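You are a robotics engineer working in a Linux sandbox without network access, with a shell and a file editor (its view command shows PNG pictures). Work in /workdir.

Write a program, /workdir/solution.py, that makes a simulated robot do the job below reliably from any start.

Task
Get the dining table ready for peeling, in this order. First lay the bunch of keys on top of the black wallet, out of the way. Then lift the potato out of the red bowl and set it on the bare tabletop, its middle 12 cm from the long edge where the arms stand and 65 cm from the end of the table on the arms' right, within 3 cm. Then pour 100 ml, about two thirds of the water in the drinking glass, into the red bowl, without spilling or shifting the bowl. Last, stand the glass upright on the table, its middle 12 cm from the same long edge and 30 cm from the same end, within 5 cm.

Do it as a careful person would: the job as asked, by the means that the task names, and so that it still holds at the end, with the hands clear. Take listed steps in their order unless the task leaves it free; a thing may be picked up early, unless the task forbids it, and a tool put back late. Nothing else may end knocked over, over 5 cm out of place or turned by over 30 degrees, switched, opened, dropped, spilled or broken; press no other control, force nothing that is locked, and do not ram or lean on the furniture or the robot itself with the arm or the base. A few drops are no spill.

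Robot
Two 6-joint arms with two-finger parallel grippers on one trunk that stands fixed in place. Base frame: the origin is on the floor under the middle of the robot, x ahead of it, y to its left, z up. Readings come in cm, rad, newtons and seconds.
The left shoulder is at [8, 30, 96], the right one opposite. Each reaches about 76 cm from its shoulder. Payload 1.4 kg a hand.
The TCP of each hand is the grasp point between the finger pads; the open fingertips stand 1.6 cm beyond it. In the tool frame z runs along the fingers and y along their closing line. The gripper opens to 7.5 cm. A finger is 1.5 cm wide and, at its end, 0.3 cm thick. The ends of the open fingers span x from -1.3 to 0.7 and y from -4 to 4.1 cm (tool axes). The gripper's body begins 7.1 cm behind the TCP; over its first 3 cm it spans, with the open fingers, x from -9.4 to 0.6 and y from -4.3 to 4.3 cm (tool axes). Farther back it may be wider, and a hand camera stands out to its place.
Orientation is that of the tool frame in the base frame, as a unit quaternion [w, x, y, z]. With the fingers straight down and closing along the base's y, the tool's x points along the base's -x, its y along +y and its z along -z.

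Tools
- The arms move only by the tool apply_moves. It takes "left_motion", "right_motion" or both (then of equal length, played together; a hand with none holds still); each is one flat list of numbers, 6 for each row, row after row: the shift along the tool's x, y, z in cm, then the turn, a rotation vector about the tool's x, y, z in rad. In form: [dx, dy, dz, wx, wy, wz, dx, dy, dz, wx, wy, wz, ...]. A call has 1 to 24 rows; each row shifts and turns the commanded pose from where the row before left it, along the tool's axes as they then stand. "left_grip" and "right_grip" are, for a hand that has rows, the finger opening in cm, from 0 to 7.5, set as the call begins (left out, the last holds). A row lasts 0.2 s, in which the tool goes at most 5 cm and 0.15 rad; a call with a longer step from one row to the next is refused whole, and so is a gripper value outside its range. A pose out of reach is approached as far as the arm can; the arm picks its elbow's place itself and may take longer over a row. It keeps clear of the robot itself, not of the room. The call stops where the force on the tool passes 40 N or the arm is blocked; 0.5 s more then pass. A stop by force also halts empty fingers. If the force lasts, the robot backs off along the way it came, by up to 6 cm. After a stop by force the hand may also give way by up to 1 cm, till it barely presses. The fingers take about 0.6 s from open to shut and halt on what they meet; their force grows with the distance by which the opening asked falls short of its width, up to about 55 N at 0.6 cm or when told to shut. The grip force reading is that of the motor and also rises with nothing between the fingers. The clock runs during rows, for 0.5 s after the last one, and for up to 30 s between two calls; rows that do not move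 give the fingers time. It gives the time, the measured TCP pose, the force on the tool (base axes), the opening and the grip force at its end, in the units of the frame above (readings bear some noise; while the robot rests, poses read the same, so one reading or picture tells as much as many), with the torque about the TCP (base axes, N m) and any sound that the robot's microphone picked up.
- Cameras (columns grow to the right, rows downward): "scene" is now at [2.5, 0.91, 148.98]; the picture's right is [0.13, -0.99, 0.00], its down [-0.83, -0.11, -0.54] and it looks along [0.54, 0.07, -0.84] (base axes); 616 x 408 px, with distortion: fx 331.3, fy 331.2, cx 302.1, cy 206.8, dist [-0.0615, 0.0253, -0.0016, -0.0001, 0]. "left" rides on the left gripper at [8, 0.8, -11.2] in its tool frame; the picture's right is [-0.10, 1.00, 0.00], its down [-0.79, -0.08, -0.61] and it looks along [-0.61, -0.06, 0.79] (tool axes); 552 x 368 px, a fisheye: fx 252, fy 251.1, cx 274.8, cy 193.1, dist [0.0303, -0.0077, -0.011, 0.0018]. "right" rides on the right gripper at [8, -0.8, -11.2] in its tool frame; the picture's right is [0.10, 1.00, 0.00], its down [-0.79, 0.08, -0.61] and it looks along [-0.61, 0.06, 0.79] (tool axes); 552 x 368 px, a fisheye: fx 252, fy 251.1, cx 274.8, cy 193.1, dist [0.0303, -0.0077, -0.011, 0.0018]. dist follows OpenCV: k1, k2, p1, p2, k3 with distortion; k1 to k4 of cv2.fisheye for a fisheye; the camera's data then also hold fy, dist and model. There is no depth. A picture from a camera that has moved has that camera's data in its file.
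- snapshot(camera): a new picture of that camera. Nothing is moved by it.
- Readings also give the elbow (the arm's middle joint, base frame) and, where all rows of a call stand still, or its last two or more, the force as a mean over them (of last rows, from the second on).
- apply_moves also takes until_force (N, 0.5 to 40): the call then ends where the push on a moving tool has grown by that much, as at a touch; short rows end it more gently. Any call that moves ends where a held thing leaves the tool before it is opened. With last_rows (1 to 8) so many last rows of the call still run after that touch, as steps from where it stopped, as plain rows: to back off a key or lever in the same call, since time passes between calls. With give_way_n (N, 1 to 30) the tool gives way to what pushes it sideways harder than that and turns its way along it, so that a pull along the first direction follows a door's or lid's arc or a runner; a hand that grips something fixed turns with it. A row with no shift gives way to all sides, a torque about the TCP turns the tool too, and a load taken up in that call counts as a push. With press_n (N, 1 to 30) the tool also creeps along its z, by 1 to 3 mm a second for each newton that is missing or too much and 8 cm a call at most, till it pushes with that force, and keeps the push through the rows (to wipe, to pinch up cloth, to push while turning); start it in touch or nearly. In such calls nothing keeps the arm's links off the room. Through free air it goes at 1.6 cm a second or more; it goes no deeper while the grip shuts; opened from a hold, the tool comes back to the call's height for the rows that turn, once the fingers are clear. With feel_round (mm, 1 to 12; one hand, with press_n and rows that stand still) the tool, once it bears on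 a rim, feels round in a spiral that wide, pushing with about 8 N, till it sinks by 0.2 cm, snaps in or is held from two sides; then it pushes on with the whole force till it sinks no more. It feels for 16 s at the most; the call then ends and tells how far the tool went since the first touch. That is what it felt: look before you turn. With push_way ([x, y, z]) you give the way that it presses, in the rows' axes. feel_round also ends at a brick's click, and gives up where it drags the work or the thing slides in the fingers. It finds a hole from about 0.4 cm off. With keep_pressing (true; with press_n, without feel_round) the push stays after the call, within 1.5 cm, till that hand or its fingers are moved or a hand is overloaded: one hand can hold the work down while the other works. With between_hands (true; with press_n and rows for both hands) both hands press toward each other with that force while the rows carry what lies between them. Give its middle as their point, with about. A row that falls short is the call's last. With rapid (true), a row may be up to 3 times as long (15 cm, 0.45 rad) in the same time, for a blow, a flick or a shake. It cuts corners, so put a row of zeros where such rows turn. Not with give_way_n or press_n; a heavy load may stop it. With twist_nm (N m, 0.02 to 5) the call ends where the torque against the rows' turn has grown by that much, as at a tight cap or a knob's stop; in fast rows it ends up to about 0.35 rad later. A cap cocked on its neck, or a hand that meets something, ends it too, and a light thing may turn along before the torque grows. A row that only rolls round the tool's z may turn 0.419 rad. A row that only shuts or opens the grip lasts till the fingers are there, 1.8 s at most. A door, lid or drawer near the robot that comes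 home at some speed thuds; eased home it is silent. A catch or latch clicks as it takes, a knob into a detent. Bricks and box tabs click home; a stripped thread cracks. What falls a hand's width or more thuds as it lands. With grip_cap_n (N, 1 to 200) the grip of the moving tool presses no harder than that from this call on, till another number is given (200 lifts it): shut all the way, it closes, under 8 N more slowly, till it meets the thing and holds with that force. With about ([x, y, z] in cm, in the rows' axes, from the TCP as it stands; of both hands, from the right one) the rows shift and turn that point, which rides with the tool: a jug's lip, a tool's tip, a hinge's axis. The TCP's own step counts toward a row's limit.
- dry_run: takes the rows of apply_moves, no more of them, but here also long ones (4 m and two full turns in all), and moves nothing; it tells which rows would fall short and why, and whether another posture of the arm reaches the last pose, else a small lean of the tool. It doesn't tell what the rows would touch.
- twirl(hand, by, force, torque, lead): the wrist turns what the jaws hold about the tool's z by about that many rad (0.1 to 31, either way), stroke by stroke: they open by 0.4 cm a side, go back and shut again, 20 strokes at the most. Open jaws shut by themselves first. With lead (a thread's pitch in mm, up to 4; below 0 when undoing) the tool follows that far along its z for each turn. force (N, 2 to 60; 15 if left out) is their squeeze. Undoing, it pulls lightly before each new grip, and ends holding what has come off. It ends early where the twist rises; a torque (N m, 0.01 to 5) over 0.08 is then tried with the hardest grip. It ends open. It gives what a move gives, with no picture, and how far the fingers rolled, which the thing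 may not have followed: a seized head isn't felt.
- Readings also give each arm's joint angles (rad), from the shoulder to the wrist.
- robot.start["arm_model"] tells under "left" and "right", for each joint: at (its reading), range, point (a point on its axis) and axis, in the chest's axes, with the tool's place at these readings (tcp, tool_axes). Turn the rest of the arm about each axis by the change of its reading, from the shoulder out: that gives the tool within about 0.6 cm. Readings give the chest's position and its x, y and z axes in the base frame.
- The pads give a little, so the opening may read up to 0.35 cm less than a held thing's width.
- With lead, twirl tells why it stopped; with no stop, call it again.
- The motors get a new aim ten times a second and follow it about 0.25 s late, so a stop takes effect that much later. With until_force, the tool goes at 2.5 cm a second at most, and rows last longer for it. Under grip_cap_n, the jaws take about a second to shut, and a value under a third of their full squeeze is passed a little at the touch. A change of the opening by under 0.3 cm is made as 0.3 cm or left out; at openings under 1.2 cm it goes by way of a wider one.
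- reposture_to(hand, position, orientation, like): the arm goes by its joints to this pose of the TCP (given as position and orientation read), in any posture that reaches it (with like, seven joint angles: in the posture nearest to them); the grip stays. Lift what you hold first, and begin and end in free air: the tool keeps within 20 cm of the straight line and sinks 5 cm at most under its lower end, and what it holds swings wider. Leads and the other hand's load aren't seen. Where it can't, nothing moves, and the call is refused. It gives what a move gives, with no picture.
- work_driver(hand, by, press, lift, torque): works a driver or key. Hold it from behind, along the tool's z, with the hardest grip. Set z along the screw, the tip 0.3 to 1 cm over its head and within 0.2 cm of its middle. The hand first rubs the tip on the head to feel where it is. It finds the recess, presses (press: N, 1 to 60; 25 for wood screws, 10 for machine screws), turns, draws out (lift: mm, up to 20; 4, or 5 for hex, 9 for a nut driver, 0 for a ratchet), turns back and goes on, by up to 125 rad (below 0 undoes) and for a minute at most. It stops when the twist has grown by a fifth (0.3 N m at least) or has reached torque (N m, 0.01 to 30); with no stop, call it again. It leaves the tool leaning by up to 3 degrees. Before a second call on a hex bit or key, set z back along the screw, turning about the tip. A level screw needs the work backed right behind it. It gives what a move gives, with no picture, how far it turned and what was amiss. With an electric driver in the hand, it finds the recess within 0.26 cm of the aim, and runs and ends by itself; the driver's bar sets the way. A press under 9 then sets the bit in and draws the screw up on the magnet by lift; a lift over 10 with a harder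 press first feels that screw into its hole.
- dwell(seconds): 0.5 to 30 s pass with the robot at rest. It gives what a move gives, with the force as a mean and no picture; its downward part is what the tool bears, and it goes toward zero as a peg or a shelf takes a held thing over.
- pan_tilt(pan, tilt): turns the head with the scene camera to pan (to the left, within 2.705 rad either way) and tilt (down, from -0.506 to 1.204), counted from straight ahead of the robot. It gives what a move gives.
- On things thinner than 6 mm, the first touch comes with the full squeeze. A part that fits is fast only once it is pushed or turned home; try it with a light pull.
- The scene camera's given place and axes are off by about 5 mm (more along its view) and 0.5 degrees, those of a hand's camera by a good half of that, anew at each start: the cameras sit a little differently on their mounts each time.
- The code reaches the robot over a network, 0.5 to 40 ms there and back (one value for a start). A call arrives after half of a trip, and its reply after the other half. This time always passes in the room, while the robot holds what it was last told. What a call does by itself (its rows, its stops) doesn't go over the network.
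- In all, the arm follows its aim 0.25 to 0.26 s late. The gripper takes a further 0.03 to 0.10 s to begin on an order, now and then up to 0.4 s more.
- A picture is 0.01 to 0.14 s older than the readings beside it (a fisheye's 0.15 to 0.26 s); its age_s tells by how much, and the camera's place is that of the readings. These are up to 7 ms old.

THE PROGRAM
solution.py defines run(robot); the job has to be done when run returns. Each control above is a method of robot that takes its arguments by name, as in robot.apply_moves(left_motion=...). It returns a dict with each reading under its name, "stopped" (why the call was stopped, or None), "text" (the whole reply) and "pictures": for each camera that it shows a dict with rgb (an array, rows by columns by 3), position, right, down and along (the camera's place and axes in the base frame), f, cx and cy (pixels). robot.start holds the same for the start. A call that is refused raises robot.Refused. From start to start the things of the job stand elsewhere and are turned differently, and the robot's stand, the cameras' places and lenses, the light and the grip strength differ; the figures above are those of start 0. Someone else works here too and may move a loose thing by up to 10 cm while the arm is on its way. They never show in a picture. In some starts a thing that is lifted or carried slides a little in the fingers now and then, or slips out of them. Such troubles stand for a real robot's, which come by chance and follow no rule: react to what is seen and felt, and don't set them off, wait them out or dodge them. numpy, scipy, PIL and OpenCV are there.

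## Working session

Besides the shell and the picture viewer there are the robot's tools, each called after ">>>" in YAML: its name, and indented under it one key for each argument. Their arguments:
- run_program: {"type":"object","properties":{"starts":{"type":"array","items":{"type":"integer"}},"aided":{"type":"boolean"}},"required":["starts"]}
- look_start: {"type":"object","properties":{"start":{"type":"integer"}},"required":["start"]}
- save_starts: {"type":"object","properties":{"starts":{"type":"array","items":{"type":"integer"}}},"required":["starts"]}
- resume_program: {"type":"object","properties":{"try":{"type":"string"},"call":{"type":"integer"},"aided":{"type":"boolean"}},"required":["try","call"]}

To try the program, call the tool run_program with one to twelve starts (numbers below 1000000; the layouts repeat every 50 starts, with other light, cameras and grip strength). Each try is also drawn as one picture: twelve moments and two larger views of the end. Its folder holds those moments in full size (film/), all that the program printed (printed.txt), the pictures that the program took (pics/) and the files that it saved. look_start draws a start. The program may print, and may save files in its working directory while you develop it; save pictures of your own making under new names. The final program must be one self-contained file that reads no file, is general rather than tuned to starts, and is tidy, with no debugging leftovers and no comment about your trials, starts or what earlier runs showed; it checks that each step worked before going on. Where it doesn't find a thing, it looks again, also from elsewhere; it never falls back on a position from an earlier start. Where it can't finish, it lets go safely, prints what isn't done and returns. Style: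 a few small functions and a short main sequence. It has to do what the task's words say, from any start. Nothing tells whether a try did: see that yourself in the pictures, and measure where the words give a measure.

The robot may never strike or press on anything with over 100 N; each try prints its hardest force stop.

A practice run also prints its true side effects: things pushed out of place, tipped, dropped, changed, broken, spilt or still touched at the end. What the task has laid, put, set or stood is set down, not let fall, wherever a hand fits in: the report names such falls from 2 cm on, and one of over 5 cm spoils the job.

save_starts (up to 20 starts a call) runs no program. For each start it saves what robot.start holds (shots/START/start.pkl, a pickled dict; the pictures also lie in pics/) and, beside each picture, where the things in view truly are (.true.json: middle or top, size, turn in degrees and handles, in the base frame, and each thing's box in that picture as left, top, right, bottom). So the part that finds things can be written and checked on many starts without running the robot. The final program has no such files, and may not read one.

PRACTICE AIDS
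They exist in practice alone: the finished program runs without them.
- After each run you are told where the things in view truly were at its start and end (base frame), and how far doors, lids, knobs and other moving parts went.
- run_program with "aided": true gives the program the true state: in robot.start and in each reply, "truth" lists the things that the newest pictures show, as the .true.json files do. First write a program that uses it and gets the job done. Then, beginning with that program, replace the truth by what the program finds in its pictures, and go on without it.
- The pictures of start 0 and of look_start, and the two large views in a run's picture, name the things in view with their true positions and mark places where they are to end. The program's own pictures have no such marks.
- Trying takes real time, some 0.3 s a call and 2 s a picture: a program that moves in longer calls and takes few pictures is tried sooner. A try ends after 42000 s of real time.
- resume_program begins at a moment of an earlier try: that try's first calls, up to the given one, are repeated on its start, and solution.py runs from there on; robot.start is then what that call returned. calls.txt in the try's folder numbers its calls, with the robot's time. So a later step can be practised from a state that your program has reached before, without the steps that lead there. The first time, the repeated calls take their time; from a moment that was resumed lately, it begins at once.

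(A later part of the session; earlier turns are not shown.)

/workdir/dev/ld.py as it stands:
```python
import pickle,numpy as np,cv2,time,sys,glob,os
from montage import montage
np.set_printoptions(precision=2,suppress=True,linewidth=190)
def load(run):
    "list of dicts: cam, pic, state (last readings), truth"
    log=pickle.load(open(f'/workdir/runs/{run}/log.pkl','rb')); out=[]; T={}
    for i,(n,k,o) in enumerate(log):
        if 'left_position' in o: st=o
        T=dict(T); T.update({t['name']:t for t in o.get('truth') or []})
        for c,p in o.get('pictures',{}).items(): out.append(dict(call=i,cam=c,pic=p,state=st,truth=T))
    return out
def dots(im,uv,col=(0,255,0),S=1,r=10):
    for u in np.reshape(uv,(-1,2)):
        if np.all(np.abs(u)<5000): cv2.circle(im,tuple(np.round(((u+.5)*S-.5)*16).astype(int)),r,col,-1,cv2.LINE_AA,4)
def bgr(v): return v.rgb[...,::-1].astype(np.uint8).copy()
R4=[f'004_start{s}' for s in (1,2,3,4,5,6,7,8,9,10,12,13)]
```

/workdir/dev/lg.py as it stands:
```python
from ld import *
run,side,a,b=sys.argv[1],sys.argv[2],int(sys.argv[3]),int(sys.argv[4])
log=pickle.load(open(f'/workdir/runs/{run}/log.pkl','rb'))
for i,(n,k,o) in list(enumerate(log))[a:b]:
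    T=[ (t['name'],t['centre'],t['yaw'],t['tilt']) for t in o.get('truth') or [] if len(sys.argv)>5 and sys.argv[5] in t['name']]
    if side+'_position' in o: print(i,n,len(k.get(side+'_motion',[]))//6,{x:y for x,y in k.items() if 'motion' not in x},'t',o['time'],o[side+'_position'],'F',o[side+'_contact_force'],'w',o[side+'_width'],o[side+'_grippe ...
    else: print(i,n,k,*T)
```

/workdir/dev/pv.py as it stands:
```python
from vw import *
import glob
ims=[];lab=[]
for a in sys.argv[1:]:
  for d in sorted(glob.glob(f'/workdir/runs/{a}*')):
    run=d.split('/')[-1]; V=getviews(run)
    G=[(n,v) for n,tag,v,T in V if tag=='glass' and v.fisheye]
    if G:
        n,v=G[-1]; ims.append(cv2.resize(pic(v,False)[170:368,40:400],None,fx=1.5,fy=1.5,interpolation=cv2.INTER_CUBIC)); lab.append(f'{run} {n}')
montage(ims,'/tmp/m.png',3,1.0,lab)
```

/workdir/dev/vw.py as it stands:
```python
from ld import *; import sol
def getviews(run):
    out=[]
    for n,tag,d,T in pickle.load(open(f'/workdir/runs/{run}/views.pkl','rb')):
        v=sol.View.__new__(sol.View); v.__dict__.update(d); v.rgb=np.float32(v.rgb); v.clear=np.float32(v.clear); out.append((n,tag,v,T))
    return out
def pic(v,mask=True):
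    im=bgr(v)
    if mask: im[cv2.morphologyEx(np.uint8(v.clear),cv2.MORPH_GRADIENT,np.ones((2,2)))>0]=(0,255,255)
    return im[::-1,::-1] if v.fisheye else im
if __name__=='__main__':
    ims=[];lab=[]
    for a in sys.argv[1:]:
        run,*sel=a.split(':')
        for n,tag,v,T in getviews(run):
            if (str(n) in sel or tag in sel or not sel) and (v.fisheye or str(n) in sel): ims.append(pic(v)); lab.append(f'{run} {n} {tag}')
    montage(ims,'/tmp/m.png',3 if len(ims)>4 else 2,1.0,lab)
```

>>> run_program:
  starts: [267,207,258,263,301,302,303,304,305,306,307,308]
  aided: true

```text
start 267: the program ran to its end; ended at 227 s after 141 calls; force stops 0; side effects: none; picture: runs/053_start267/film.png
truly, at the start (base frame, cm): bunch of keys middle [65.7, 2.8, 79.3], turned -98.0 degrees; wallet middle [61.7, 24.2, 79.9], turned 25.0 degrees; potato middle [61.0, -18.0, 81.7], turned 180.0 degrees; dining table top [87.0, 5.0, 79.0], turned -180.0 degrees; glass middle [63.6, -41.3, 84.5], turned 59.0 degrees; bowl middle [61.0, -18.0, 82.0], turned -180.0 degrees; charging plug middle [79.8, 25.4, 79.4], turned -108.0 degrees
truly, at the end (base frame, cm): bunch of keys middle [62.4, 23.9, 81.1], turned -73.0 degrees; wallet middle [61.7, 24.2, 79.9], turned 25.0 degrees; potato middle [58.7, 0.5, 81.2], turned -148.0 degrees; dining table top [87.0, 5.0, 79.0], turned -180.0 degrees; glass middle [59.4, -34.8, 84.5], turned 66.0 degrees; bowl middle [61.0, -18.0, 82.0], turned 180.0 degrees
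16 table [ 0.58  0.6  -0.3 ] 0.36
19   head potato q 0.86 [ 1.37  0.32  0.   -2.15] at [ 62.37 -17.68]
29   hand keys q 0.79 [ 0.17 -0.06  0.47  0.81] at [65.87  2.74]
35 took keys left tcp-truth [-0.53  1.32  1.36] then [ 0.1  -0.31 -0.01] w 4.37 pitch 42 delta 291
40   hand wallet q 0.71 [ 0.53  0.27 -0.16  1.15] at [62.23 24.47]
47 set down at [61.26 25.21 82.45]
53   head potato q 0.86 [ 1.36  0.32 -0.   -0.95] at [ 62.36 -17.68]
63   hand bowl q 0.84 [ 0.17  0.1  -0.07  6.99] at [ 61.17 -17.9 ]
67 took potato right tcp-truth [0.38 0.2  0.56] then [ 0.12  0.06 -0.11] w 5.58 pitch 44 delta 181
78 set down at [58.87  0.75 81.65]
88   hand glass q 0.68 [ -0.    -0.13  -0.08 -58.09] at [ 63.6  -41.43]
88   level 7.31 q 0.74 ml 150.4
91   hand glass q 0.66 [ -0.05   0.01  -0.13 -57.6 ] at [ 63.55 -41.29]
96 took glass right tcp-truth [ 0.19  0.05 -0.02] then [-0.    0.16 -0.17] w 5.83 pitch 27 delta 70
102   held slide [-0.14 -0.08  0.05] tilt 0.1 0 err [-0.04  0.32  0.07]
105   head bowl q 0.91 [0.42 0.31 0.03 1.72] at [ 61.42 -17.69]
111   held slide [-0.19  0.06 -0.09] tilt 0.3 1 err [-0.07  0.34 -0.04]
111   head bowl q 0.91 [ 0.42  0.31  0.03 -0.51] at [ 61.42 -17.69]
111 path [0.52 0.85] elbow 1.25 foot [ 4.83 -0.    2.22]
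114   held slide [-0.15  0.03 -0.03] tilt 0.4 1 err [-0.04  0.24 -0.05]
124   held slide [ 0.58  0.03 -0.18] tilt 0.6 2 err [ 0.49  0.26 -0.23]
133 set down at [ 58.19 -34.39  84.49]
136   hand glass q 0.64 [ -0.02   0.15  -0.22 -56.57] at [ 59.38 -34.65]
136   level 3.43 q 0.60 ml 55.6
141   head bowl q 0.87 [ 0.14  0.46  0.08 -5.22] at [ 61.14 -17.54]
The table is ready.
calls 141 cpu 31

start 207: the program ran to its end; ended at 226 s after 143 calls; force stops 0; side effects: none; picture: runs/053_start207/film.png
truly, at the start (base frame, cm): bunch of keys middle [51.8, 5.6, 79.3], turned -17.0 degrees; wallet middle [53.4, 24.4, 79.9], turned 139.0 degrees; potato middle [61.0, -18.0, 81.7], turned 180.0 degrees; dining table top [87.0, 5.0, 79.0], turned -180.0 degrees; glass middle [60.4, -51.1, 84.5], turned 86.0 degrees; bowl middle [61.0, -18.0, 82.0], turned -180.0 degrees; charging plug middle [79.8, 25.4, 79.4], turned -108.0 degrees
truly, at the end (base frame, cm): bunch of keys middle [54.5, 24.3, 81.1], turned 19.0 degrees; wallet middle [53.4, 24.4, 79.9], turned 139.0 degrees; potato middle [59.0, -0.1, 81.2], turned -150.0 degrees; dining table top [87.0, 5.0, 79.0], turned -180.0 degrees; glass middle [59.7, -35.2, 84.5], turned 109.0 degrees; bowl middle [61.0, -18.0, 82.0], turned 180.0 degrees
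16 table [0.55 0.08 0.07] 0.37
19   head potato q 0.88 [ 1.34  0.09  0.01 -0.51] at [ 62.34 -17.91]
29   hand keys q 0.62 [ 0.49 -0.31  0.51  0.95] at [52.29  5.29]
35 took keys left tcp-truth [-0.95  0.48  1.38] then [ 0.26 -0.16 -0.03] w 4.31 pitch 41 delta 19
40   hand wallet q 0.72 [ 0.46  0.09 -0.02  0.9 ] at [53.86 24.49]
47 set down at [52.52 24.46 82.44]
53   head potato q 0.87 [ 1.33  0.09  0.02 -0.8 ] at [ 62.33 -17.91]
63   hand bowl q 0.84 [-0.01  0.12  0.19 11.57] at [ 60.99 -17.88]
68 took potato right tcp-truth [0.31 0.26 0.6 ] then [-0.08  0.   -0.5 ] w 5.59 pitch 43 delta 181
78 set down at [58.76  0.19 81.3 ]
88   hand glass q 0.65 [  0.25  -0.34  -0.07 -78.31] at [ 60.65 -51.44]
88   level 7.35 q 0.79 ml 151.4
91   hand glass q 0.68 [ -0.01  -0.23  -0.02 -89.31] at [ 60.39 -51.33]
96 took glass right tcp-truth [ 0.48 -0.33 -0.03] then [-0.04 -0.07 -0.1 ] w 5.83 pitch 26 delta 107
102   held slide [ 0.02  0.03 -0.  ] tilt 0.1 1 err [ 0.24 -0.09  0.06]
105   head bowl q 0.92 [ 0.62 -0.09  0.03 -2.3 ] at [ 61.62 -18.09]
111   held slide [0.04 0.   0.1 ] tilt 1.5 1 err [ 0.14  0.32 -0.09]
111   head bowl q 0.92 [ 0.58 -0.08  0.03 -1.09] at [ 61.58 -18.08]
111 path [0.51 0.85] elbow 1.03 foot [ 5.02 -0.    1.97]
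114   held slide [0.03 0.04 0.05] tilt 1.5 1 err [ 0.22  0.3  -0.12]
124   held slide [0.14 0.03 0.14] tilt 0.3 2 err [ 0.11  0.36 -0.07]
133 set down at [ 59.03 -34.97  84.37]
138   hand glass q 0.65 [ 0.02  0.21 -0.14 64.05] at [ 59.72 -34.99]
138   level 3.54 q 0.74 ml 58.3
143   head bowl q 0.88 [ 0.38  0.03  0.09 -2.53] at [ 61.38 -17.97]
The table is ready.
calls 143 cpu 31

start 258: the program ran to its end; ended at 311 s after 195 calls; force stops 0; side effects: none; picture: runs/053_start258/film.png
truly, at the start (base frame, cm): bunch of keys middle [55.9, -3.7, 79.3], turned 180.0 degrees; wallet middle [57.2, 33.2, 79.9], turned 122.0 degrees; potato middle [66.0, -23.0, 81.7], turned 180.0 degrees; dining table top [92.0, 0.0, 79.0], turned -180.0 degrees; bowl middle [66.0, -23.0, 82.0], turned -180.0 degrees
truly, at the end (base frame, cm): bunch of keys middle [57.7, 33.5, 81.1], turned -157.0 degrees; wallet middle [57.2, 33.2, 79.9], turned 122.0 degrees; potato middle [63.8, -5.4, 81.2], turned -160.0 degrees; dining table top [92.0, 0.0, 79.0], turned -180.0 degrees; glass middle [63.9, -40.4, 84.5], turned -178.0 degrees; bowl middle [66.0, -23.0, 82.0], turned -180.0 degrees
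t [ 67.15 -23.64]
29   hand keys q 0.82 [0.09 0.03 0.48 0.79] at [55.99 -3.67]
35 took keys left tcp-truth [0.83 0.01 1.27] then [ 0.13 -0.06  0.1 ] w 4.3 pitch 41 delta 198
40   hand wallet q 0.63 [ 0.    0.23 -0.03  1.48] at [57.2  33.43]
47 set down at [58.04 33.69 82.46]
52   head potato q 0.87 [ 1.18 -0.67  0.    3.07] at [ 67.18 -23.67]
62   hand bowl q 0.81 [-0.2  -0.08  0.2  -4.09] at [ 65.8  -23.08]
67 took potato right tcp-truth [ 0.19 -0.02  0.55] then [-0.23 -0.01 -0.21] w 5.59 pitch 43 delta 177
77 set down at [63.31 -5.26 81.54]
87   hand glass q 0.62 [ 0.01 -0.2  -0.17  4.79] at [ 58.61 -40.6 ]
87   level 7.35 q 0.77 ml 151.2
90   hand glass q 0.59 [-0.    0.03 -0.16 -1.48] at [ 58.6  -40.37]
95 took glass right tcp-truth [ 0.11  0.08 -0.16] then [ 0.07 -0.01  0.07] w 6.28 pitch 27 delta 188
100   held slide [-0.28 -0.08 -0.05] tilt 1.4 1 err [-0.32 -0.    0.14]
103   head bowl q 0.89 [ 0.19 -0.36  0.08 20.48] at [ 66.19 -23.36]
109   held slide [-0.26 -0.1  -0.  ] tilt 0.1 3 err [-0.34  0.2   0.07]
109   head bowl q 0.89 [ 0.19 -0.36  0.07  1.69] at [ 66.19 -23.36]
109 path [0.41 0.85] elbow 0.95 foot [ 4.91 -0.    2.28]
112   held slide [-0.24 -0.05  0.03] tilt 0.2 2 err [-0.3   0.29  0.17]
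120   held slide [-0.26 -0.13  0.02] tilt 1.2 2 err [-0.32  0.26  0.08]
129 set down at [ 63.32 -40.36  84.41]
134   hand glass q 0.65 [ 0.04  0.08 -0.27 -3.11] at [ 64.04 -40.42]
134   level 4.02 q 0.75 ml 69.3
139   head bowl q 0.86 [-0.13 -0.33  0.07  7.94] at [ 65.87 -23.33]
143   hand glass q 0.65 [ 0.09  0.1  -0.28  1.72] at [ 64.09 -40.4 ]
143   level 4.04 q 0.78 ml 69.7
146   hand glass q 0.63 [ 0.06  0.24 -0.2   5.74] at [ 64.06 -40.26]
151 took glass right tcp-truth [ 0.1   0.26 -0.13] then [ 0.06 -0.04  0.08] w 6.21 pitch 27 delta 190
156   held slide [-0.34 -0.07 -0.01] tilt 1.1 1 err [-0.23  0.16  0.17]
159   head bowl q 0.87 [ 0.08 -0.28  0.11 -0.45] at [ 66.08 -23.28]
165   held slide [-0.25 -0.02 -0.09] tilt 0.4 1 err [-0.16  0.04  0.08]
165   head bowl q 0.87 [-0.   -0.3   0.08  0.86] at [ 66.  -23.3]
165 path [0.41 0.85] elbow 0.97 foot [4.91 0.   2.37]
168   held slide [-0.36 -0.06  0.01] tilt 0.3 1 err [-0.28 -0.09  0.1 ]
178   held slide [-0.36 -0.04  0.  ] tilt 0.5 2 err [-0.3   0.19  0.06]
187 set down at [ 63.27 -40.33  84.45]
190   hand glass q 0.65 [ 0.06 -0.16 -0.25 -3.42] at [ 63.96 -40.56]
190   level 3.27 q 0.59 ml 52.0
195   head bowl q 0.86 [-0.18 -0.24  0.08  4.22] at [ 65.82 -23.24]
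The table is ready.
calls 195 cpu 35

start 263: the program ran to its end; ended at 223 s after 140 calls; force stops 0; side effects: none; picture: runs/053_start263/film.png
truly, at the start (base frame, cm): bunch of keys middle [63.9, 13.4, 79.3], turned -101.0 degrees; wallet middle [60.5, 28.3, 79.9], turned -76.0 degrees; potato middle [61.0, -18.0, 81.7], turned 180.0 degrees; dining table top [87.0, 5.0, 79.0], turned -180.0 degrees; glass middle [50.8, -46.6, 84.5], turned 167.0 degrees; bowl middle [61.0, -18.0, 82.0], turned -180.0 degrees; charging plug middle [79.8, 25.4, 79.4], turned -108.0 degrees
truly, at the end (base frame, cm): bunch of keys middle [61.0, 28.3, 81.1], turned -70.0 degrees; wallet middle [60.5, 28.3, 79.9], turned -76.0 degrees; potato middle [58.5, 1.0, 81.2], turned -145.0 degrees; dining table top [87.0, 5.0, 79.0], turned -180.0 degrees; glass middle [59.9, -34.1, 84.5], turned -173.0 degrees; bowl middle [61.0, -18.0, 82.0], turned 180.0 degrees
16 table [0.46 1.11 0.01] 0.34
19   head potato q 0.84 [ 1.2   0.78  0.01 -2.75] at [ 62.2  -17.22]
19   head wallet q 0.72 [ 0.39  0.75 -0.01 -0.52] at [60.89 29.05]
29   hand keys q 0.78 [-0.09 -0.19  0.47  0.47] at [63.81 13.21]
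35 took keys left tcp-truth [-0.46  1.15  1.38] then [ 0.08 -0.2  -0.04] w 4.37 pitch 41 delta 291
40   hand wallet q 0.62 [ 0.04  0.03 -0.06  8.31] at [60.54 28.33]
47 set down at [59.71 29.17 82.44]
53   head potato q 0.84 [ 1.21  0.8   0.01 -3.79] at [ 62.21 -17.2 ]
53   head wallet q 0.72 [ 0.38  0.77 -0.01 -0.5 ] at [60.88 29.07]
63   hand bowl q 0.88 [ 0.18 -0.03  0.05  7.19] at [ 61.18 -18.03]
67 took potato right tcp-truth [ 0.34 -0.03  0.66] then [ 0.21  0.07 -0.04] w 5.56 pitch 44 delta 184
77 set down at [58.79  1.28 81.82]
83   head potato q 0.77 [ 0.3   1.18  0.01 -5.39] at [58.8   2.18]
83   head wallet q 0.72 [ 0.4   0.75 -0.01 -0.09] at [60.9  29.05]
87   hand glass q 0.59 [-0.16 -0.33  0.14 13.45] at [ 50.64 -46.93]
87   level 7.30 q 0.74 ml 150.0
90   hand glass q 0.60 [-0.35 -0.29  0.11 15.6 ] at [ 50.45 -46.89]
95 took glass right tcp-truth [-0.28 -0.39 -0.12] then [-0.03  0.06 -0.22] w 6.24 pitch 26 delta 188
100   held slide [-0.12 -0.03  0.12] tilt 0.3 0 err [-0.26 -0.16  0.18]
103   head bowl q 0.89 [0.49 0.77 0.02 0.9 ] at [ 61.49 -17.23]
109   held slide [-0.11 -0.07  0.13] tilt 1.0 1 err [-0.23  0.35  0.06]
109   head bowl q 0.89 [ 0.48  0.78  0.03 -2.96] at [ 61.48 -17.22]
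109 path [0.53 0.85] elbow 1.12 foot [4.63 0.   2.29]
113   held slide [-0.13 -0.03  0.09] tilt 0.8 1 err [-0.15  0.26  0.06]
123   held slide [-0.19 -0.05  0.2 ] tilt 0.3 2 err [-0.52  0.26  0.11]
132 set down at [ 58.51 -33.9   84.16]
135   hand glass q 0.66 [-0.16  0.04 -0.02 -1.82] at [ 59.74 -34.06]
135   level 3.58 q 0.63 ml 59.1
140   head bowl q 0.86 [ 0.22  0.91  0.07 -4.56] at [ 61.22 -17.09]
140   head potato q 0.77 [ 0.31  1.16  0.02 -6.3 ] at [58.81  2.16]
140   head wallet q 0.72 [ 0.41  0.73 -0.01 -0.17] at [60.91 29.03]
The table is ready.
calls 140 cpu 31

start 301: the program ran to its end; ended at 268 s after 162 calls; force stops 0; side effects: none; picture: runs/053_start301/film.png
truly, at the start (base frame, cm): bunch of keys middle [65.5, 7.4, 79.3], turned 179.0 degrees; wallet middle [51.3, 37.5, 79.9], turned 40.0 degrees; potato middle [61.0, -13.0, 81.7], turned 180.0 degrees; dining table top [87.0, 10.0, 79.0], turned -180.0 degrees; glass middle [53.1, -31.7, 84.5], turned 25.0 degrees; bowl middle [61.0, -13.0, 82.0], turned -180.0 degrees; charging plug middle [79.8, 30.4, 79.4], turned -108.0 degrees
truly, at the end (base frame, cm): bunch of keys middle [51.7, 37.9, 81.1], turned -148.0 degrees; wallet middle [51.3, 37.5, 79.9], turned 40.0 degrees; potato middle [58.2, 5.1, 81.2], turned -142.0 degrees; dining table top [87.0, 10.0, 79.0], turned -180.0 degrees; glass middle [59.2, -29.6, 84.5], turned 22.0 degrees; bowl middle [61.0, -13.0, 82.0], turned -180.0 degrees
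16 table [-0.24  0.41  0.16] 0.43
29   hand keys q 0.85 [-0.   -0.1   0.52  1.49] at [65.5  7.3]
35 took keys left tcp-truth [0.73 0.05 1.33] then [ 0.2  -0.09  0.05] w 4.28 pitch 41 delta 200
40   hand wallet q 0.74 [ 0.18  0.01 -0.08  1.14] at [51.48 37.51]
47 set down at [52.25 38.03 82.48]
62   hand bowl q 0.87 [ 0.1  -0.13 -0.16 -1.2 ] at [ 61.1  -13.13]
67 took potato right tcp-truth [0.21 0.09 0.52] then [-0.04 -0.02 -0.32] w 5.58 pitch 44 delta 184
77 set down at [57.81  5.44 81.4 ]
87   hand glass q 0.59 [ -0.16  -0.04  -0.06 -20.84] at [ 52.94 -31.74]
87   level 7.35 q 0.72 ml 151.3
90   hand glass q 0.58 [ -0.26  -0.13  -0.03 -21.09] at [ 52.84 -31.83]
95 took glass right tcp-truth [-0.08 -0.15 -0.18] then [-0.06  0.1  -0.14] w 5.83 pitch 26 delta 27
Trouble: the hand does not hold the glass
106   head bowl q 0.91 [-0.18  0.09  0.07  4.94] at [ 60.82 -12.91]
110   hand glass q 0.59 [ -0.16   0.11  -0.06 -23.46] at [ 52.44 -31.89]
110   level 7.37 q 0.72 ml 151.9
113   hand glass q 0.58 [ -0.32  -0.11  -0.03 -13.79] at [ 52.28 -32.11]
118 took glass right tcp-truth [-0.23 -0.18 -0.08] then [-0.04  0.08 -0.11] w 5.83 pitch 27 delta 26
123   held slide [-0.17 -0.05  0.01] tilt 0.5 1 err [-0.33 -0.1   0.14]
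126   head bowl q 0.91 [-0.22  0.09  0.07 -2.68] at [ 60.78 -12.91]
132   held slide [ 0.27 -0.04 -0.22] tilt 0.4 1 err [ 0.16  0.2  -0.07]
132   head bowl q 0.91 [-0.2   0.08  0.06  0.01] at [ 60.8  -12.92]
132 path [0.6  0.85] elbow 1.11 foot [ 4.76 -0.    2.34]
135   held slide [ 0.3   0.   -0.26] tilt 0.6 1 err [ 0.15  0.2  -0.09]
145   held slide [ 0.79 -0.07  0.11] tilt 0.3 6 err [ 0.13  0.21 -0.17]
154 set down at [ 57.02 -29.53  84.19]
157   hand glass q 0.59 [ -0.17  -0.09  -0.05 -24.65] at [ 59.03 -29.69]
157   level 3.82 q 0.68 ml 64.5
162   head bowl q 0.88 [-0.52  0.16  0.1   6.85] at [ 60.48 -12.84]
The table is ready.
calls 162 cpu 39

start 302: the program ran to its end; ended at 285 s after 179 calls; force stops 0; side effects: none; picture: runs/053_start302/film.png
truly, at the start (base frame, cm): bunch of keys middle [67.7, 23.8, 79.3], turned 73.0 degrees; wallet middle [54.6, 31.0, 79.9], turned 49.0 degrees; potato middle [61.0, -13.0, 81.7], turned 180.0 degrees; dining table top [87.0, 10.0, 79.0], turned -180.0 degrees; glass middle [63.7, -35.4, 84.5], turned 107.0 degrees; bowl middle [61.0, -13.0, 82.0], turned -180.0 degrees; charging plug middle [79.8, 30.4, 79.4], turned -108.0 degrees
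truly, at the end (base frame, cm): bunch of keys middle [55.4, 30.8, 81.1], turned 65.0 degrees; wallet middle [54.6, 31.0, 79.9], turned 49.0 degrees; potato middle [57.9, 5.1, 81.2], turned -143.0 degrees; dining table top [87.0, 10.0, 79.0], turned -180.0 degrees; glass middle [58.7, -30.0, 84.5], turned 117.0 degrees; bowl middle [61.0, -13.0, 82.0], turned 180.0 degrees
16 table [-0.01  0.25  0.17] 0.38
29   hand keys q 0.82 [0.02 0.16 0.54 0.95] at [67.72 23.96]
35 took keys left tcp-truth [-0.71 -0.96  1.46] then [ 0.01  0.21 -0.01] w 4.28 pitch 40 delta 56
40   hand wallet q 0.71 [ 0.25 -0.22 -0.03 -1.71] at [54.85 30.78]
47 set down at [54.2  29.91 82.55]
62   hand bowl q 0.87 [ 0.21  0.17 -0.1  -5.44] at [ 61.21 -12.83]
67 took potato right tcp-truth [0.49 0.34 0.68] then [-0.13 -0.08 -0.3 ] w 5.58 pitch 43 delta 182
77 set down at [58.11  5.33 81.58]
87   hand glass q 0.70 [ 0.18 -0.13 -0.12 77.25] at [ 63.88 -35.53]
87   level 7.35 q 0.78 ml 151.3
90   hand glass q 0.69 [ 0.01  0.09  0.01 71.58] at [ 63.71 -35.31]
95 took glass right tcp-truth [ 0.21  0.01 -0.06] then [ 0.02 -0.09 -0.06] w 5.81 pitch 26 delta 112
100   held slide [ 0.06  0.11 -0.03] tilt 1.5 2 err [ 0.14 -0.1   0.22]
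103   head bowl q 0.90 [-0.02 -0.05  0.04  5.27] at [ 60.98 -13.05]
109   held slide [0.09 0.16 0.04] tilt 0.6 1 err [0.19 0.29 0.05]
109   head bowl q 0.90 [-0.02 -0.05  0.04 -4.41] at [ 60.98 -13.05]
109 path [0.6  0.85] elbow 1.15 foot [4.92 0.   2.21]
112   held slide [ 0.61  0.15 -3.73] tilt 0.5 7 err [0.26 0.31 0.13]
120 set down at [ 57.86 -28.47  88.11]
Trouble: the glass has slid in the fingers
125   head bowl q 0.90 [-0.02 -0.05  0.05 -2.88] at [ 60.98 -13.05]
129   hand glass q 0.63 [-0.1   0.12 -0.04 57.95] at [ 58.7  -28.38]
129   level 7.27 q 0.76 ml 149.2
132   hand glass q 0.64 [-0.02 -0.09 -0.13 65.56] at [ 58.78 -28.59]
137 took glass right tcp-truth [ 0.21 -0.15 -0.13] then [ 0.01  0.13 -0.01] w 5.87 pitch 27 delta 120
142   held slide [ 0.05  0.01 -0.06] tilt 0.7 1 err [0.08 0.04 0.05]
145   head bowl q 0.91 [-0.02 -0.05  0.04  2.53] at [ 60.98 -13.05]
151   held slide [ 0.09  0.04 -0.01] tilt 0.1 1 err [0.18 0.02 0.1 ]
151   head bowl q 0.90 [-0.07 -0.05  0.04  7.97] at [ 60.93 -13.05]
151 path [0.6  0.85] elbow 1.15 foot [ 4.91 -0.    2.16]
154   held slide [ 0.05 -0.06 -0.02] tilt 0.5 1 err [0.12 0.12 0.09]
163   held slide [ 0.14 -0.01  0.02] tilt 0.1 1 err [0.21 0.29 0.  ]
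171 set down at [ 58.24 -29.76  84.36]
174   hand glass q 0.67 [-0.02  0.01 -0.11 57.94] at [ 58.68 -29.99]
174   level 3.41 q 0.55 ml 55.2
179   head bowl q 0.86 [-0.3   0.04  0.14 -1.81] at [ 60.7  -12.96]
The table is ready.
calls 179 cpu 38

start 303: the program ran to its end; ended at 229 s after 141 calls; force stops 0; side effects: none; picture: runs/053_start303/film.png
truly, at the start (base frame, cm): bunch of keys middle [67.5, 13.4, 79.3], turned -12.0 degrees; wallet middle [64.9, 35.5, 79.9], turned -107.0 degrees; potato middle [61.0, -18.0, 81.7], turned 180.0 degrees; dining table top [87.0, 5.0, 79.0], turned -180.0 degrees; glass middle [62.7, -44.4, 84.5], turned -46.0 degrees; bowl middle [61.0, -18.0, 82.0], turned -180.0 degrees; charging plug middle [79.8, 25.4, 79.4], turned -108.0 degrees
truly, at the end (base frame, cm): bunch of keys middle [65.6, 35.6, 81.1], turned 32.0 degrees; wallet middle [64.9, 35.4, 79.9], turned -107.0 degrees; potato middle [58.5, -0.1, 81.2], turned -145.0 degrees; dining table top [87.0, 5.0, 79.0], turned -180.0 degrees; glass middle [58.4, -35.1, 84.5], turned -36.0 degrees; bowl middle [61.0, -18.0, 82.0], turned 180.0 degrees
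16 table [-0.19 -0.09  0.53] 0.37
19   head wallet q 0.73 [-0.39 -0.15 -0.01 -0.39] at [64.51 35.35]
29   hand keys q 0.83 [ 0.26 -0.03  0.53  0.48] at [67.76 13.37]
35 took keys left tcp-truth [-1.16  0.74  1.5 ] then [ 0.09 -0.02 -0.06] w 4.3 pitch 41 delta 19
40   hand wallet q 0.72 [0.15 0.1  0.1  1.97] at [65.05 35.6 ]
47 set down at [63.55 35.42 82.54]
53   head wallet q 0.72 [-0.33 -0.12  0.    0.1 ] at [64.57 35.28]
63   hand bowl q 0.83 [-0.05  0.08 -0.05 -5.53] at [ 60.95 -17.92]
68 took potato right tcp-truth [0.12 0.16 0.4 ] then [ 0.11 -0.05 -0.01] w 5.56 pitch 44 delta 185
78 set down at [58.05  0.04 81.59]
84   head wallet q 0.72 [-0.33 -0.12  0.   -0.03] at [64.57 35.28]
88   hand glass q 0.62 [ 0.1   0.11 -0.27 47.39] at [ 62.8  -44.29]
88   level 7.29 q 0.71 ml 149.8
91   hand glass q 0.62 [ 0.16  0.18 -0.4  35.62] at [ 62.86 -44.22]
96 took glass right tcp-truth [-0.02  0.33 -0.55] then [-0.08 -0.07 -0.14] w 5.97 pitch 27 delta 328
102   held slide [-0.4   0.08 -0.19] tilt 0.8 2 err [-0.11  0.29  0.17]
105   head bowl q 0.89 [-0.42 -0.37  0.06 -2.57] at [ 60.58 -18.37]
111   held slide [-0.42  0.04 -0.25] tilt 1.2 0 err [-0.12  0.13 -0.09]
111   head bowl q 0.89 [-0.41 -0.37  0.06 -6.16] at [ 60.59 -18.37]
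111 path [0.51 0.85] elbow 1.49 foot [4.16 0.   2.45]
114   held slide [ 0.16  0.06 -0.45] tilt 1.4 1 err [ 0.42  0.21 -0.22]
124   held slide [-0.41  0.05 -0.2 ] tilt 0.4 1 err [-0.18  0.15 -0.09]
133 set down at [ 57.55 -35.01  83.81]
136   hand glass q 0.58 [ 0.11 -0.23 -0.32 37.09] at [ 58.51 -35.33]
136   level 3.47 q 0.60 ml 56.5
141   head bowl q 0.85 [-0.61 -0.19  0.07  7.04] at [ 60.39 -18.19]
141   head wallet q 0.72 [-0.34 -0.09 -0.   -0.35] at [64.56 35.31]
The table is ready.
calls 141 cpu 32

start 304: the program ran to its end; ended at 226 s after 142 calls; force stops 0; side effects: none; picture: runs/053_start304/film.png
truly, at the start (base frame, cm): bunch of keys middle [49.0, 6.7, 79.3], turned 179.0 degrees; wallet middle [56.0, 26.7, 79.9], turned 17.0 degrees; potato middle [61.0, -18.0, 81.7], turned 180.0 degrees; dining table top [87.0, 5.0, 79.0], turned -180.0 degrees; glass middle [53.8, -43.0, 84.5], turned -154.0 degrees; bowl middle [61.0, -18.0, 82.0], turned -180.0 degrees; charging plug middle [79.8, 25.4, 79.4], turned -108.0 degrees
truly, at the end (base frame, cm): bunch of keys middle [56.8, 27.0, 81.1], turned -160.0 degrees; wallet middle [56.0, 26.7, 79.9], turned 17.0 degrees; potato middle [58.8, 0.4, 81.2], turned -149.0 degrees; dining table top [87.0, 5.0, 79.0], turned -180.0 degrees; glass middle [60.0, -34.8, 84.5], turned -150.0 degrees; bowl middle [61.0, -18.0, 82.0], turned 180.0 degrees
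16 table [0.94 0.4  0.19] 0.34
19   head bowl q 0.91 [ 1.26  0.06 -0.   -0.74] at [ 62.26 -17.94]
19   head potato q 0.87 [ 1.86  0.27  0.01 -0.51] at [ 62.86 -17.73]
29   hand keys q 0.82 [0.08 0.03 0.49 1.06] at [49.08  6.73]
35 took keys left tcp-truth [0.76 0.07 1.23] then [ 0.34 -0.08 -0.05] w 4.29 pitch 42 delta 200
40   hand wallet q 0.64 [ 0.28  0.02 -0.09  1.42] at [56.28 26.72]
48 set down at [57.27 26.98 82.28]
54   head bowl q 0.91 [ 1.25  0.06  0.   -6.43] at [ 62.25 -17.94]
54   head potato q 0.87 [ 1.85  0.23  0.02 -1.  ] at [ 62.85 -17.77]
64   hand bowl q 0.85 [-0.05  0.13  0.11  1.91] at [ 60.95 -17.87]
69 took potato right tcp-truth [0.22 0.2  0.79] then [-0.12  0.06 -0.27] w 5.59 pitch 43 delta 181
81 set down at [59.06  0.48 81.71]
91   hand glass q 0.66 [ -0.03  -0.01  -0.06 -22.89] at [ 53.77 -43.01]
91   level 7.34 q 0.78 ml 151.0
94   hand glass q 0.64 [ -0.25  -0.11  -0.09 -18.53] at [ 53.55 -43.11]
99 took glass right tcp-truth [-0.2  -0.15 -0.21] then [ 0.02  0.04 -0.06] w 6.29 pitch 27 delta 222
104   held slide [-0.26 -0.1   0.07] tilt 0.9 0 err [-0.42 -0.03  0.1 ]
107   head bowl q 0.92 [1.13 0.08 0.01 1.7 ] at [ 62.13 -17.92]
113   held slide [-0.27  0.01 -0.02] tilt 1.0 1 err [-0.33  0.14 -0.  ]
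113   head bowl q 0.92 [ 1.12  0.07  0.01 -1.5 ] at [ 62.12 -17.93]
113 path [0.51 0.85] elbow 1.19 foot [ 4.7  -0.    2.31]
116   held slide [-0.27 -0.05  0.02] tilt 1.1 1 err [-0.36  0.11  0.13]
125   held slide [ 0.29 -0.09 -0.2 ] tilt 0.1 1 err [-0.08  0.12 -0.06]
134 set down at [ 59.   -34.62  84.23]
137   hand glass q 0.65 [ -0.19  -0.2   -0.12 -28.35] at [ 59.81 -35.  ]
137   level 3.41 q 0.55 ml 55.1
142   head bowl q 0.88 [0.78 0.31 0.08 3.38] at [ 61.78 -17.69]
The table is ready.
calls 142 cpu 30

start 305: the program ran to its end; ended at 231 s after 141 calls; force stops 0; side effects: none; picture: runs/053_start305/film.png
truly, at the start (base frame, cm): bunch of keys middle [66.0, 9.8, 79.3], turned -77.0 degrees; wallet middle [53.2, 14.8, 79.9], turned -107.0 degrees; potato middle [61.0, -18.0, 81.7], turned 180.0 degrees; dining table top [87.0, 5.0, 79.0], turned -180.0 degrees; glass middle [57.0, -40.4, 84.5], turned 1.0 degrees; bowl middle [61.0, -18.0, 82.0], turned -180.0 degrees; charging plug middle [79.8, 25.4, 79.4], turned -108.0 degrees
truly, at the end (base frame, cm): bunch of keys middle [53.4, 13.9, 81.1], turned -119.0 degrees; wallet middle [53.2, 14.8, 79.9], turned -107.0 degrees; potato middle [59.1, 0.2, 81.2], turned -150.0 degrees; dining table top [87.0, 5.0, 79.0], turned -180.0 degrees; glass middle [59.0, -34.7, 84.5], turned 11.0 degrees; bowl middle [61.0, -18.0, 82.0], turned 180.0 degrees
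16 table [ 0.72  0.12 -0.24] 0.36
19   head potato q 0.89 [ 1.56 -0.25  0.01 -0.24] at [ 62.56 -18.25]
29   hand keys q 0.87 [ 0.04 -0.06  0.49  1.58] at [66.04  9.74]
35 took keys left tcp-truth [-0.49  0.45  1.39] then [ 0.34  0.13 -0.06] w 4.44 pitch 41 delta 261
40   hand wallet q 0.65 [-0.06 -0.31 -0.01 -0.02] at [53.14 14.49]
47 set down at [53.4  15.11 82.43]
53   head potato q 0.89 [ 1.57 -0.24  0.   -0.16] at [ 62.57 -18.24]
63   hand bowl q 0.86 [-0.05  0.19  0.17  3.98] at [ 60.95 -17.81]
68 took potato right tcp-truth [0.42 0.23 0.67] then [-0.2   0.05 -0.2 ] w 5.59 pitch 43 delta 180
78 set down at [58.96  0.23 81.66]
88   hand glass q 0.66 [ 0.11 -0.03 -0.25 12.74] at [ 57.11 -40.43]
88   level 7.34 q 0.76 ml 151.0
91   hand glass q 0.66 [  0.    -0.19  -0.2  -11.49] at [ 57.   -40.59]
96 took glass right tcp-truth [ 0.11 -0.22 -0.21] then [ 0.06 -0.03  0.07] w 6.05 pitch 27 delta 13
101   held slide [-0.17  0.03 -0.03] tilt 0.7 2 err [-0.04 -0.16  0.04]
104   head bowl q 0.92 [ 0.59 -0.33  0.04 -4.9 ] at [ 61.59 -18.33]
110   held slide [-0.19  0.03 -0.07] tilt 0.5 1 err [-0.    0.08  0.05]
110   head bowl q 0.92 [ 0.59 -0.33  0.04 -0.84] at [ 61.59 -18.33]
110 path [0.51 0.85] elbow 1.32 foot [4.87 0.   2.24]
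113   held slide [-0.12  0.05  0.03] tilt 0.7 1 err [0.08 0.06 0.01]
122   held slide [-0.22  0.01 -0.03] tilt 0.1 1 err [0.02 0.06 0.  ]
131 set down at [ 58.9  -34.89  84.36]
136   hand glass q 0.64 [  0.01  -0.02  -0.29 -15.45] at [ 59.01 -34.72]
136   level 3.61 q 0.69 ml 59.6
141   head bowl q 0.89 [ 0.49 -0.02  0.08 -1.92] at [ 61.49 -18.02]
The table is ready.
calls 141 cpu 31

start 306: the program ran to its end; ended at 277 s after 161 calls; force stops 0; side effects: none; picture: runs/053_start306/film.png
truly, at the start (base frame, cm): bunch of keys middle [66.3, 0.8, 79.3], turned 48.0 degrees; wallet middle [55.9, 29.2, 79.9], turned -180.0 degrees; potato middle [61.0, -23.0, 81.7], turned 180.0 degrees; dining table top [87.0, 0.0, 79.0], turned -180.0 degrees; glass middle [55.9, -53.3, 84.5], turned -144.0 degrees; bowl middle [61.0, -23.0, 82.0], turned -180.0 degrees; charging plug middle [79.8, 20.4, 79.4], turned -108.0 degrees
truly, at the end (base frame, cm): bunch of keys middle [56.7, 29.1, 81.1], turned 25.0 degrees; wallet middle [55.9, 29.2, 79.9], turned -180.0 degrees; potato middle [57.9, -4.3, 81.2], turned -151.0 degrees; dining table top [87.0, 0.0, 79.0], turned -180.0 degrees; glass middle [58.3, -39.7, 84.5], turned -124.0 degrees; bowl middle [61.0, -23.0, 82.0], turned 180.0 degrees
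16 table [-0.15  0.58 -0.1 ] 0.36
29   hand keys q 0.79 [ 0.62 -0.48  0.55  3.03] at [66.92  0.32]
   [call 34 stopped: stopped in row 3 (left hand): the held thing left the tool; the commanded pose is now the measured one ]
35 took keys left tcp-truth [-0.6  -0.95  1.51] then [ 0.45 -0.16  0.32] w 3.43 pitch 41 delta 66
   [call 36 stopped: stopped in row 4 (left hand): the held thing left the tool; the commanded pose is now the measured one ]
Trouble: the hand does not hold the keys
50   hand keys q 0.82 [ 0.42 -0.29  0.53  1.01] at [66.52  0.61]
56 took keys left tcp-truth [-1.24 -1.    1.35] then [0.15 0.07 0.03] w 4.32 pitch 37 delta 23
61   hand wallet q 0.74 [ 0.29  0.23 -0.13  0.05] at [56.19 29.43]
68 set down at [54.64 28.86 82.48]
83   hand bowl q 0.86 [ 0.28 -0.35 -0.06 -2.58] at [ 61.28 -23.35]
87 took potato right tcp-truth [ 0.4  -0.26  0.48] then [ 0.03 -0.   -0.02] w 5.58 pitch 44 delta 183
98 set down at [57.98 -4.35 81.66]
104   head bowl q 0.91 [-0.28  0.39  0.04  2.7 ] at [ 60.72 -22.61]
108   hand glass q 0.63 [  0.43  -0.45  -0.07 -27.55] at [ 56.33 -53.75]
108   level 7.34 q 0.76 ml 151.2
113   hand glass q 0.66 [  0.27  -0.27   0.01 -36.61] at [ 56.17 -53.57]
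118 took glass right tcp-truth [ 0.3  -0.31  0.01] then [-0.1  -0.15 -0.07] w 5.85 pitch 27 delta 241
124   held slide [-0.02  0.07  0.21] tilt 0.6 2 err [ 0.45 -0.11  0.26]
127   head bowl q 0.91 [-0.31  0.41  0.08 -1.25] at [ 60.69 -22.59]
133   held slide [-0.08  0.05  0.16] tilt 1.7 2 err [ 0.38  0.21 -0.04]
133   head bowl q 0.92 [-0.31  0.4   0.07  4.53] at [ 60.69 -22.6 ]
133 path [0.43 0.85] elbow 1.43 foot [4.86 0.   2.45]
136   held slide [-0.12  0.02  0.15] tilt 1.7 2 err [0.34 0.23 0.07]
145   held slide [-0.03  0.03  0.14] tilt 0.5 1 err [ 0.45  0.17 -0.03]
153 set down at [ 57.86 -39.43  84.44]
156   hand glass q 0.68 [  0.2   -0.06  -0.16 -46.46] at [ 58.5  -39.76]
156   level 3.48 q 0.72 ml 56.7
161   head bowl q 0.88 [-0.34  0.65  0.11  2.16] at [ 60.66 -22.35]
The table is ready.
calls 161 cpu 41

start 307: the program ran to its end; ended at 225 s after 139 calls; force stops 0; side effects: none; picture: runs/053_start307/film.png
truly, at the start (base frame, cm): bunch of keys middle [51.8, 5.6, 79.3], turned -17.0 degrees; wallet middle [53.4, 24.4, 79.9], turned 139.0 degrees; potato middle [61.0, -18.0, 81.7], turned 180.0 degrees; dining table top [87.0, 5.0, 79.0], turned -180.0 degrees; glass middle [60.4, -51.1, 84.5], turned 86.0 degrees; bowl middle [61.0, -18.0, 82.0], turned -180.0 degrees; charging plug middle [79.8, 25.4, 79.4], turned -108.0 degrees
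truly, at the end (base frame, cm): bunch of keys middle [54.4, 24.1, 81.1], turned 17.0 degrees; wallet middle [53.4, 24.5, 79.9], turned 139.0 degrees; potato middle [57.6, -0.2, 81.2], turned -147.0 degrees; dining table top [87.0, 5.0, 79.0], turned -180.0 degrees; glass middle [57.9, -34.8, 84.5], turned 104.0 degrees; bowl middle [61.0, -18.0, 82.0], turned 180.0 degrees
16 table [-0.55  0.14 -0.1 ] 0.34
29   hand keys q 0.65 [ 0.5  -0.04  0.51  0.49] at [52.3   5.56]
35 took keys left tcp-truth [-1.03  0.79  1.19] then [-0.02 -0.1  -0.05] w 4.28 pitch 41 delta 19
40   hand wallet q 0.71 [ 0.62  0.09 -0.25 -0.4 ] at [54.02 24.49]
47 set down at [52.3  24.36 82.24]
63   hand bowl q 0.85 [ 0.24  0.32 -0.02  7.32] at [ 61.24 -17.68]
68 took potato right tcp-truth [0.55 0.44 0.61] then [-0.12 -0.08 -0.36] w 5.56 pitch 43 delta 183
78 set down at [57.62  0.22 81.45]
88   hand glass q 0.62 [  0.3   -0.23  -0.21 -75.55] at [ 60.7  -51.33]
88   level 7.36 q 0.79 ml 151.7
91   hand glass q 0.67 [  0.16  -0.09  -0.06 -88.  ] at [ 60.56 -51.19]
96 took glass right tcp-truth [-0.01 -0.22 -0.01] then [-0.05 -0.07 -0.12] w 5.84 pitch 26 delta 107
101   held slide [-0.08  0.09  0.03] tilt 1.4 2 err [ 0.11 -0.24  0.04]
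104   head bowl q 0.92 [-0.61 -0.39  0.03  0.79] at [ 60.39 -18.39]
110   held slide [-0.1   0.11 -0.01] tilt 1.2 0 err [ 0.2   0.1  -0.09]
110   head bowl q 0.93 [-0.61 -0.38  0.04 -0.61] at [ 60.39 -18.38]
110 path [0.51 0.85] elbow 1.18 foot [4.75 0.   2.52]
113   held slide [-0.1   0.06  0.04] tilt 1.2 0 err [ 0.2   0.12 -0.06]
123   held slide [-0.09  0.07 -0.03] tilt 0.3 1 err [ 0.2   0.2  -0.04]
131 set down at [ 57.33 -34.83  84.38]
134   hand glass q 0.61 [ 0.11 -0.14 -0.24 78.33] at [ 58.01 -34.94]
134   level 3.61 q 0.65 ml 59.8
139   head bowl q 0.88 [-0.81 -0.19  0.1  -4.63] at [ 60.19 -18.19]
The table is ready.
calls 139 cpu 34

start 308: the program ran to its end; ended at 228 s after 139 calls; force stops 0; side effects: none; picture: runs/053_start308/film.png
truly, at the start (base frame, cm): bunch of keys middle [55.9, -3.7, 79.3], turned 180.0 degrees; wallet middle [57.2, 33.2, 79.9], turned 122.0 degrees; potato middle [66.0, -23.0, 81.7], turned 180.0 degrees; dining table top [92.0, 0.0, 79.0], turned -180.0 degrees; glass middle [58.6, -40.4, 84.5], turned 177.0 degrees; bowl middle [66.0, -23.0, 82.0], turned -180.0 degrees
truly, at the end (base frame, cm): bunch of keys middle [57.8, 33.6, 81.1], turned -153.0 degrees; wallet middle [57.2, 33.2, 79.9], turned 122.0 degrees; potato middle [63.9, -4.2, 81.2], turned -153.0 degrees; dining table top [92.0, 0.0, 79.0], turned -180.0 degrees; glass middle [64.7, -39.3, 84.5], turned -180.0 degrees; bowl middle [66.0, -23.0, 82.0], turned -180.0 degrees
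16 table [ 0.6   0.91 -0.83] 0.33
19   head potato q 0.88 [ 1.47  0.73  0.01 -3.16] at [ 67.47 -22.27]
29   hand keys q 0.79 [0.37 0.27 0.5  0.51] at [56.27 -3.43]
35 took keys left tcp-truth [1.15 0.35 1.26] then [0.16 0.   0.05] w 4.3 pitch 41 delta 202
40   hand wallet q 0.65 [0.17 0.32 0.09 0.43] at [57.37 33.52]
47 set down at [58.18 33.99 82.41]
52   head potato q 0.88 [ 1.49  0.71  0.01 -2.45] at [ 67.49 -22.29]
62   hand bowl q 0.80 [ 0.24 -0.14 -0.17  5.9 ] at [ 66.24 -23.14]
66 took potato right tcp-truth [ 0.35 -0.08  0.61] then [-0.15 -0.1  -0.28] w 5.57 pitch 44 delta 182
76 set down at [63.57 -4.11 81.53]
82   head potato q 0.81 [ 0.51  1.14  0.01 -5.77] at [64.41 -3.06]
86   hand glass q 0.55 [ 0.05  0.04 -0.25  3.94] at [ 58.65 -40.36]
86   level 7.34 q 0.68 ml 151.1
89   hand glass q 0.51 [ 0.16 -0.13 -0.29  0.7 ] at [ 58.76 -40.53]
94 took glass right tcp-truth [ 0.15 -0.19 -0.08] then [0.06 0.1  0.01] w 6.26 pitch 26 delta 188
99   held slide [-0.58 -0.13 -0.1 ] tilt 1.1 1 err [-0.38  0.23  0.05]
102   head bowl q 0.92 [ 0.7   0.64  0.04 -0.7 ] at [ 66.7  -22.36]
108   held slide [-0.03  0.05 -0.05] tilt 0.5 2 err [-0.34  0.2  -0.08]
108   head bowl q 0.92 [ 0.63  0.64  0.04 -4.97] at [ 66.63 -22.36]
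108 path [0.43 0.95] elbow 1.14 foot [ 5.22 -0.13  1.92]
112   held slide [-0.03  0.03 -0.03] tilt 0.3 2 err [-0.4   0.21  0.01]
120   held slide [-0.07 -0.08 -0.12] tilt 1.2 1 err [-0.43  0.29  0.04]
129 set down at [ 64.23 -39.03  84.52]
134   hand glass q 0.53 [ 0.01 -0.02 -0.37  6.33] at [ 64.71 -39.32]
134   level 3.64 q 0.62 ml 60.3
139   head bowl q 0.89 [0.47 0.75 0.1  0.45] at [ 66.47 -22.25]
139   head potato q 0.81 [ 0.59  1.15  0.01 -3.8 ] at [64.49 -3.05]
The table is ready.
calls 139 cpu 29
```

```bash
cd /workdir/dev; python3 pv.py 053; python3 lg.py 053_start301 right 94 103 glass | cut -c1-220; echo; python3 lg.py 053_start301 right 135 146 glass | cut -c1-220; echo; python3 lg.py 053_start258 right 112 120 glass | cut -c1-220
```

```text
94 apply_moves 5 {'grip_cap_n': 8, 'right_grip': 0.0} t 166.2 [53.53, -31.73, 82.56] F [-0.4, -0.1, 2.0] w 5.86 8.6  ('glass', [53.1, -31.7, 84.5], 24.0, 1)
95 apply_moves 5 {'grip_cap_n': 35, 'right_grip': 0.0} t 167.7 [53.54, -31.74, 82.56] F [-1.8, 1.2, 2.1] w 5.83 29.6  ('glass', [53.1, -31.7, 84.5], 24.0, 1)
96 apply_moves 2 {} t 168.7 [52.4, -31.71, 82.83] F [2.6, -0.5, -6.5] w 5.83 30.1  ('glass', [52.0, -31.7, 84.7], 24.0, 4)
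97 apply_moves 2 {} t 169.6 [52.9, -31.77, 83.68] F [1.2, 0.6, -6.4] w 5.83 29.8  ('glass', [52.4, -31.7, 85.5], 24.0, 2)
98 apply_moves 2 {} t 170.6 [53.4, -31.73, 84.16] F [-2.9, 0.8, -4.3] w 5.92 0.8  ('glass', [52.8, -31.9, 85.6], 23.0, 2)
99 apply_moves 5 {'right_grip': 7.5} t 172.3 [54.66, -31.82, 85.83] F [0.2, -1.2, -4.0] w 7.47 0.0  ('glass', [52.6, -32.0, 84.5], 23.0, 0)
100 apply_moves 11 {} t 175.0 [45.14, -31.41, 87.04] F [3.0, -1.4, -1.2] w 7.47 0.0  ('glass', [52.6, -32.0, 84.5], 23.0, 0)
101 apply_moves 2 {'right_grip': 7.5} t 176.0 [45.14, -31.4, 87.04] F [3.0, -0.9, -1.5] w 7.47 0.0  ('glass', [52.6, -32.0, 84.5], 23.0, 0)
102 apply_moves 4 {} t 177.3 [45.04, -31.38, 95.17] F [-0.5, 0.1, -3.1] w 7.47 0.0  ('glass', [52.6, -32.0, 84.5], 23.0, 0)

135 snapshot {'camera': 'right'} ('glass', [57.7, -28.4, 90.8], 30.0, 1)
136 apply_moves 10 {} t 225.4 [60.64, -23.57, 90.37] F [-6.1, 1.7, -3.4] w 5.83 28.9  ('glass', [59.9, -23.5, 92.0], 56.0, 0)
137 apply_moves 14 {} t 228.7 [59.84, -23.08, 91.63] F [-2.9, -1.1, -3.3] w 5.83 28.3  ('glass', [59.5, -22.9, 92.7], 52.0, 36)
138 apply_moves 2 {} t 229.7 [60.02, -23.23, 91.33] F [-5.3, -2.1, -3.8] w 5.83 28.3  ('glass', [59.7, -23.0, 92.3], 51.0, 36)
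139 apply_moves 24 {} t 235.0 [60.83, -22.22, 91.83] F [6.8, 2.5, -2.1] w 5.77 30.1  ('glass', [60.9, -21.3, 92.3], 48.0, 49)
140 apply_moves 16 {} t 238.8 [60.48, -23.31, 89.67] F [0.9, 0.3, 0.3] w 5.77 31.3  ('glass', [60.2, -23.0, 91.6], 56.0, 6)
141 apply_moves 2 {} t 239.8 [60.1, -23.3, 89.88] F [0.4, 0.8, -5.2] w 5.77 30.9  ('glass', [59.9, -23.0, 91.8], 56.0, 6)
142 apply_moves 2 {} t 240.8 [60.46, -23.06, 90.77] F [5.0, -0.1, -6.7] w 5.77 31.6  ('glass', [60.2, -23.0, 92.7], 56.0, 6)
143 apply_moves 12 {} t 243.8 [58.42, -29.57, 90.56] F [5.8, -0.4, -2.1] w 5.77 31.1  ('glass', [58.5, -29.8, 92.5], 23.0, 6)
144 dwell 0 {'seconds': 0.5} t 244.8 [58.41, -29.57, 90.55] F [4.9, -0.7, -2.9] w 5.77 31.5  ('glass', [58.4, -29.8, 92.5], 23.0, 6)
145 snapshot {'camera': 'right'} ('glass', [58.4, -29.8, 92.5], 23.0, 6)

112 snapshot {'camera': 'right'} ('glass', [60.2, -38.3, 90.8], -175.0, 2)
113 apply_moves 10 {} t 183.1 [63.29, -33.57, 91.94] F [-11.0, 2.3, -2.1] w 6.26 32.5  ('glass', [63.2, -33.6, 92.1], -150.0, 3)
114 apply_moves 13 {} t 186.2 [63.14, -33.12, 92.99] F [-8.4, -0.5, -4.6] w 6.26 32.5  ('glass', [63.1, -33.1, 92.9], -153.0, 33)
115 apply_moves 2 {} t 187.2 [63.21, -33.12, 92.3] F [-7.1, 0.4, -4.3] w 6.23 31.9  ('glass', [63.2, -33.1, 92.2], -153.0, 34)
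116 apply_moves 24 {} t 192.5 [64.17, -32.21, 92.49] F [11.5, 2.3, -1.6] w 6.23 31.2  ('glass', [64.2, -31.9, 92.2], -160.0, 50)
117 apply_moves 16 {} t 196.3 [63.29, -33.6, 91.49] F [5.0, -0.4, -0.4] w 6.23 30.8  ('glass', [63.2, -33.4, 91.6], -150.0, 3)
118 apply_moves 12 {} t 199.3 [63.07, -40.24, 91.16] F [-1.3, -0.3, -5.5] w 6.23 31.2  ('glass', [63.0, -40.4, 91.2], 178.0, 2)
119 dwell 0 {'seconds': 0.5} t 200.4 [63.08, -40.23, 91.17] F [-1.7, 0.4, -4.0] w 6.23 31.1  ('glass', [63.0, -40.4, 91.2], 178.0, 2)
```

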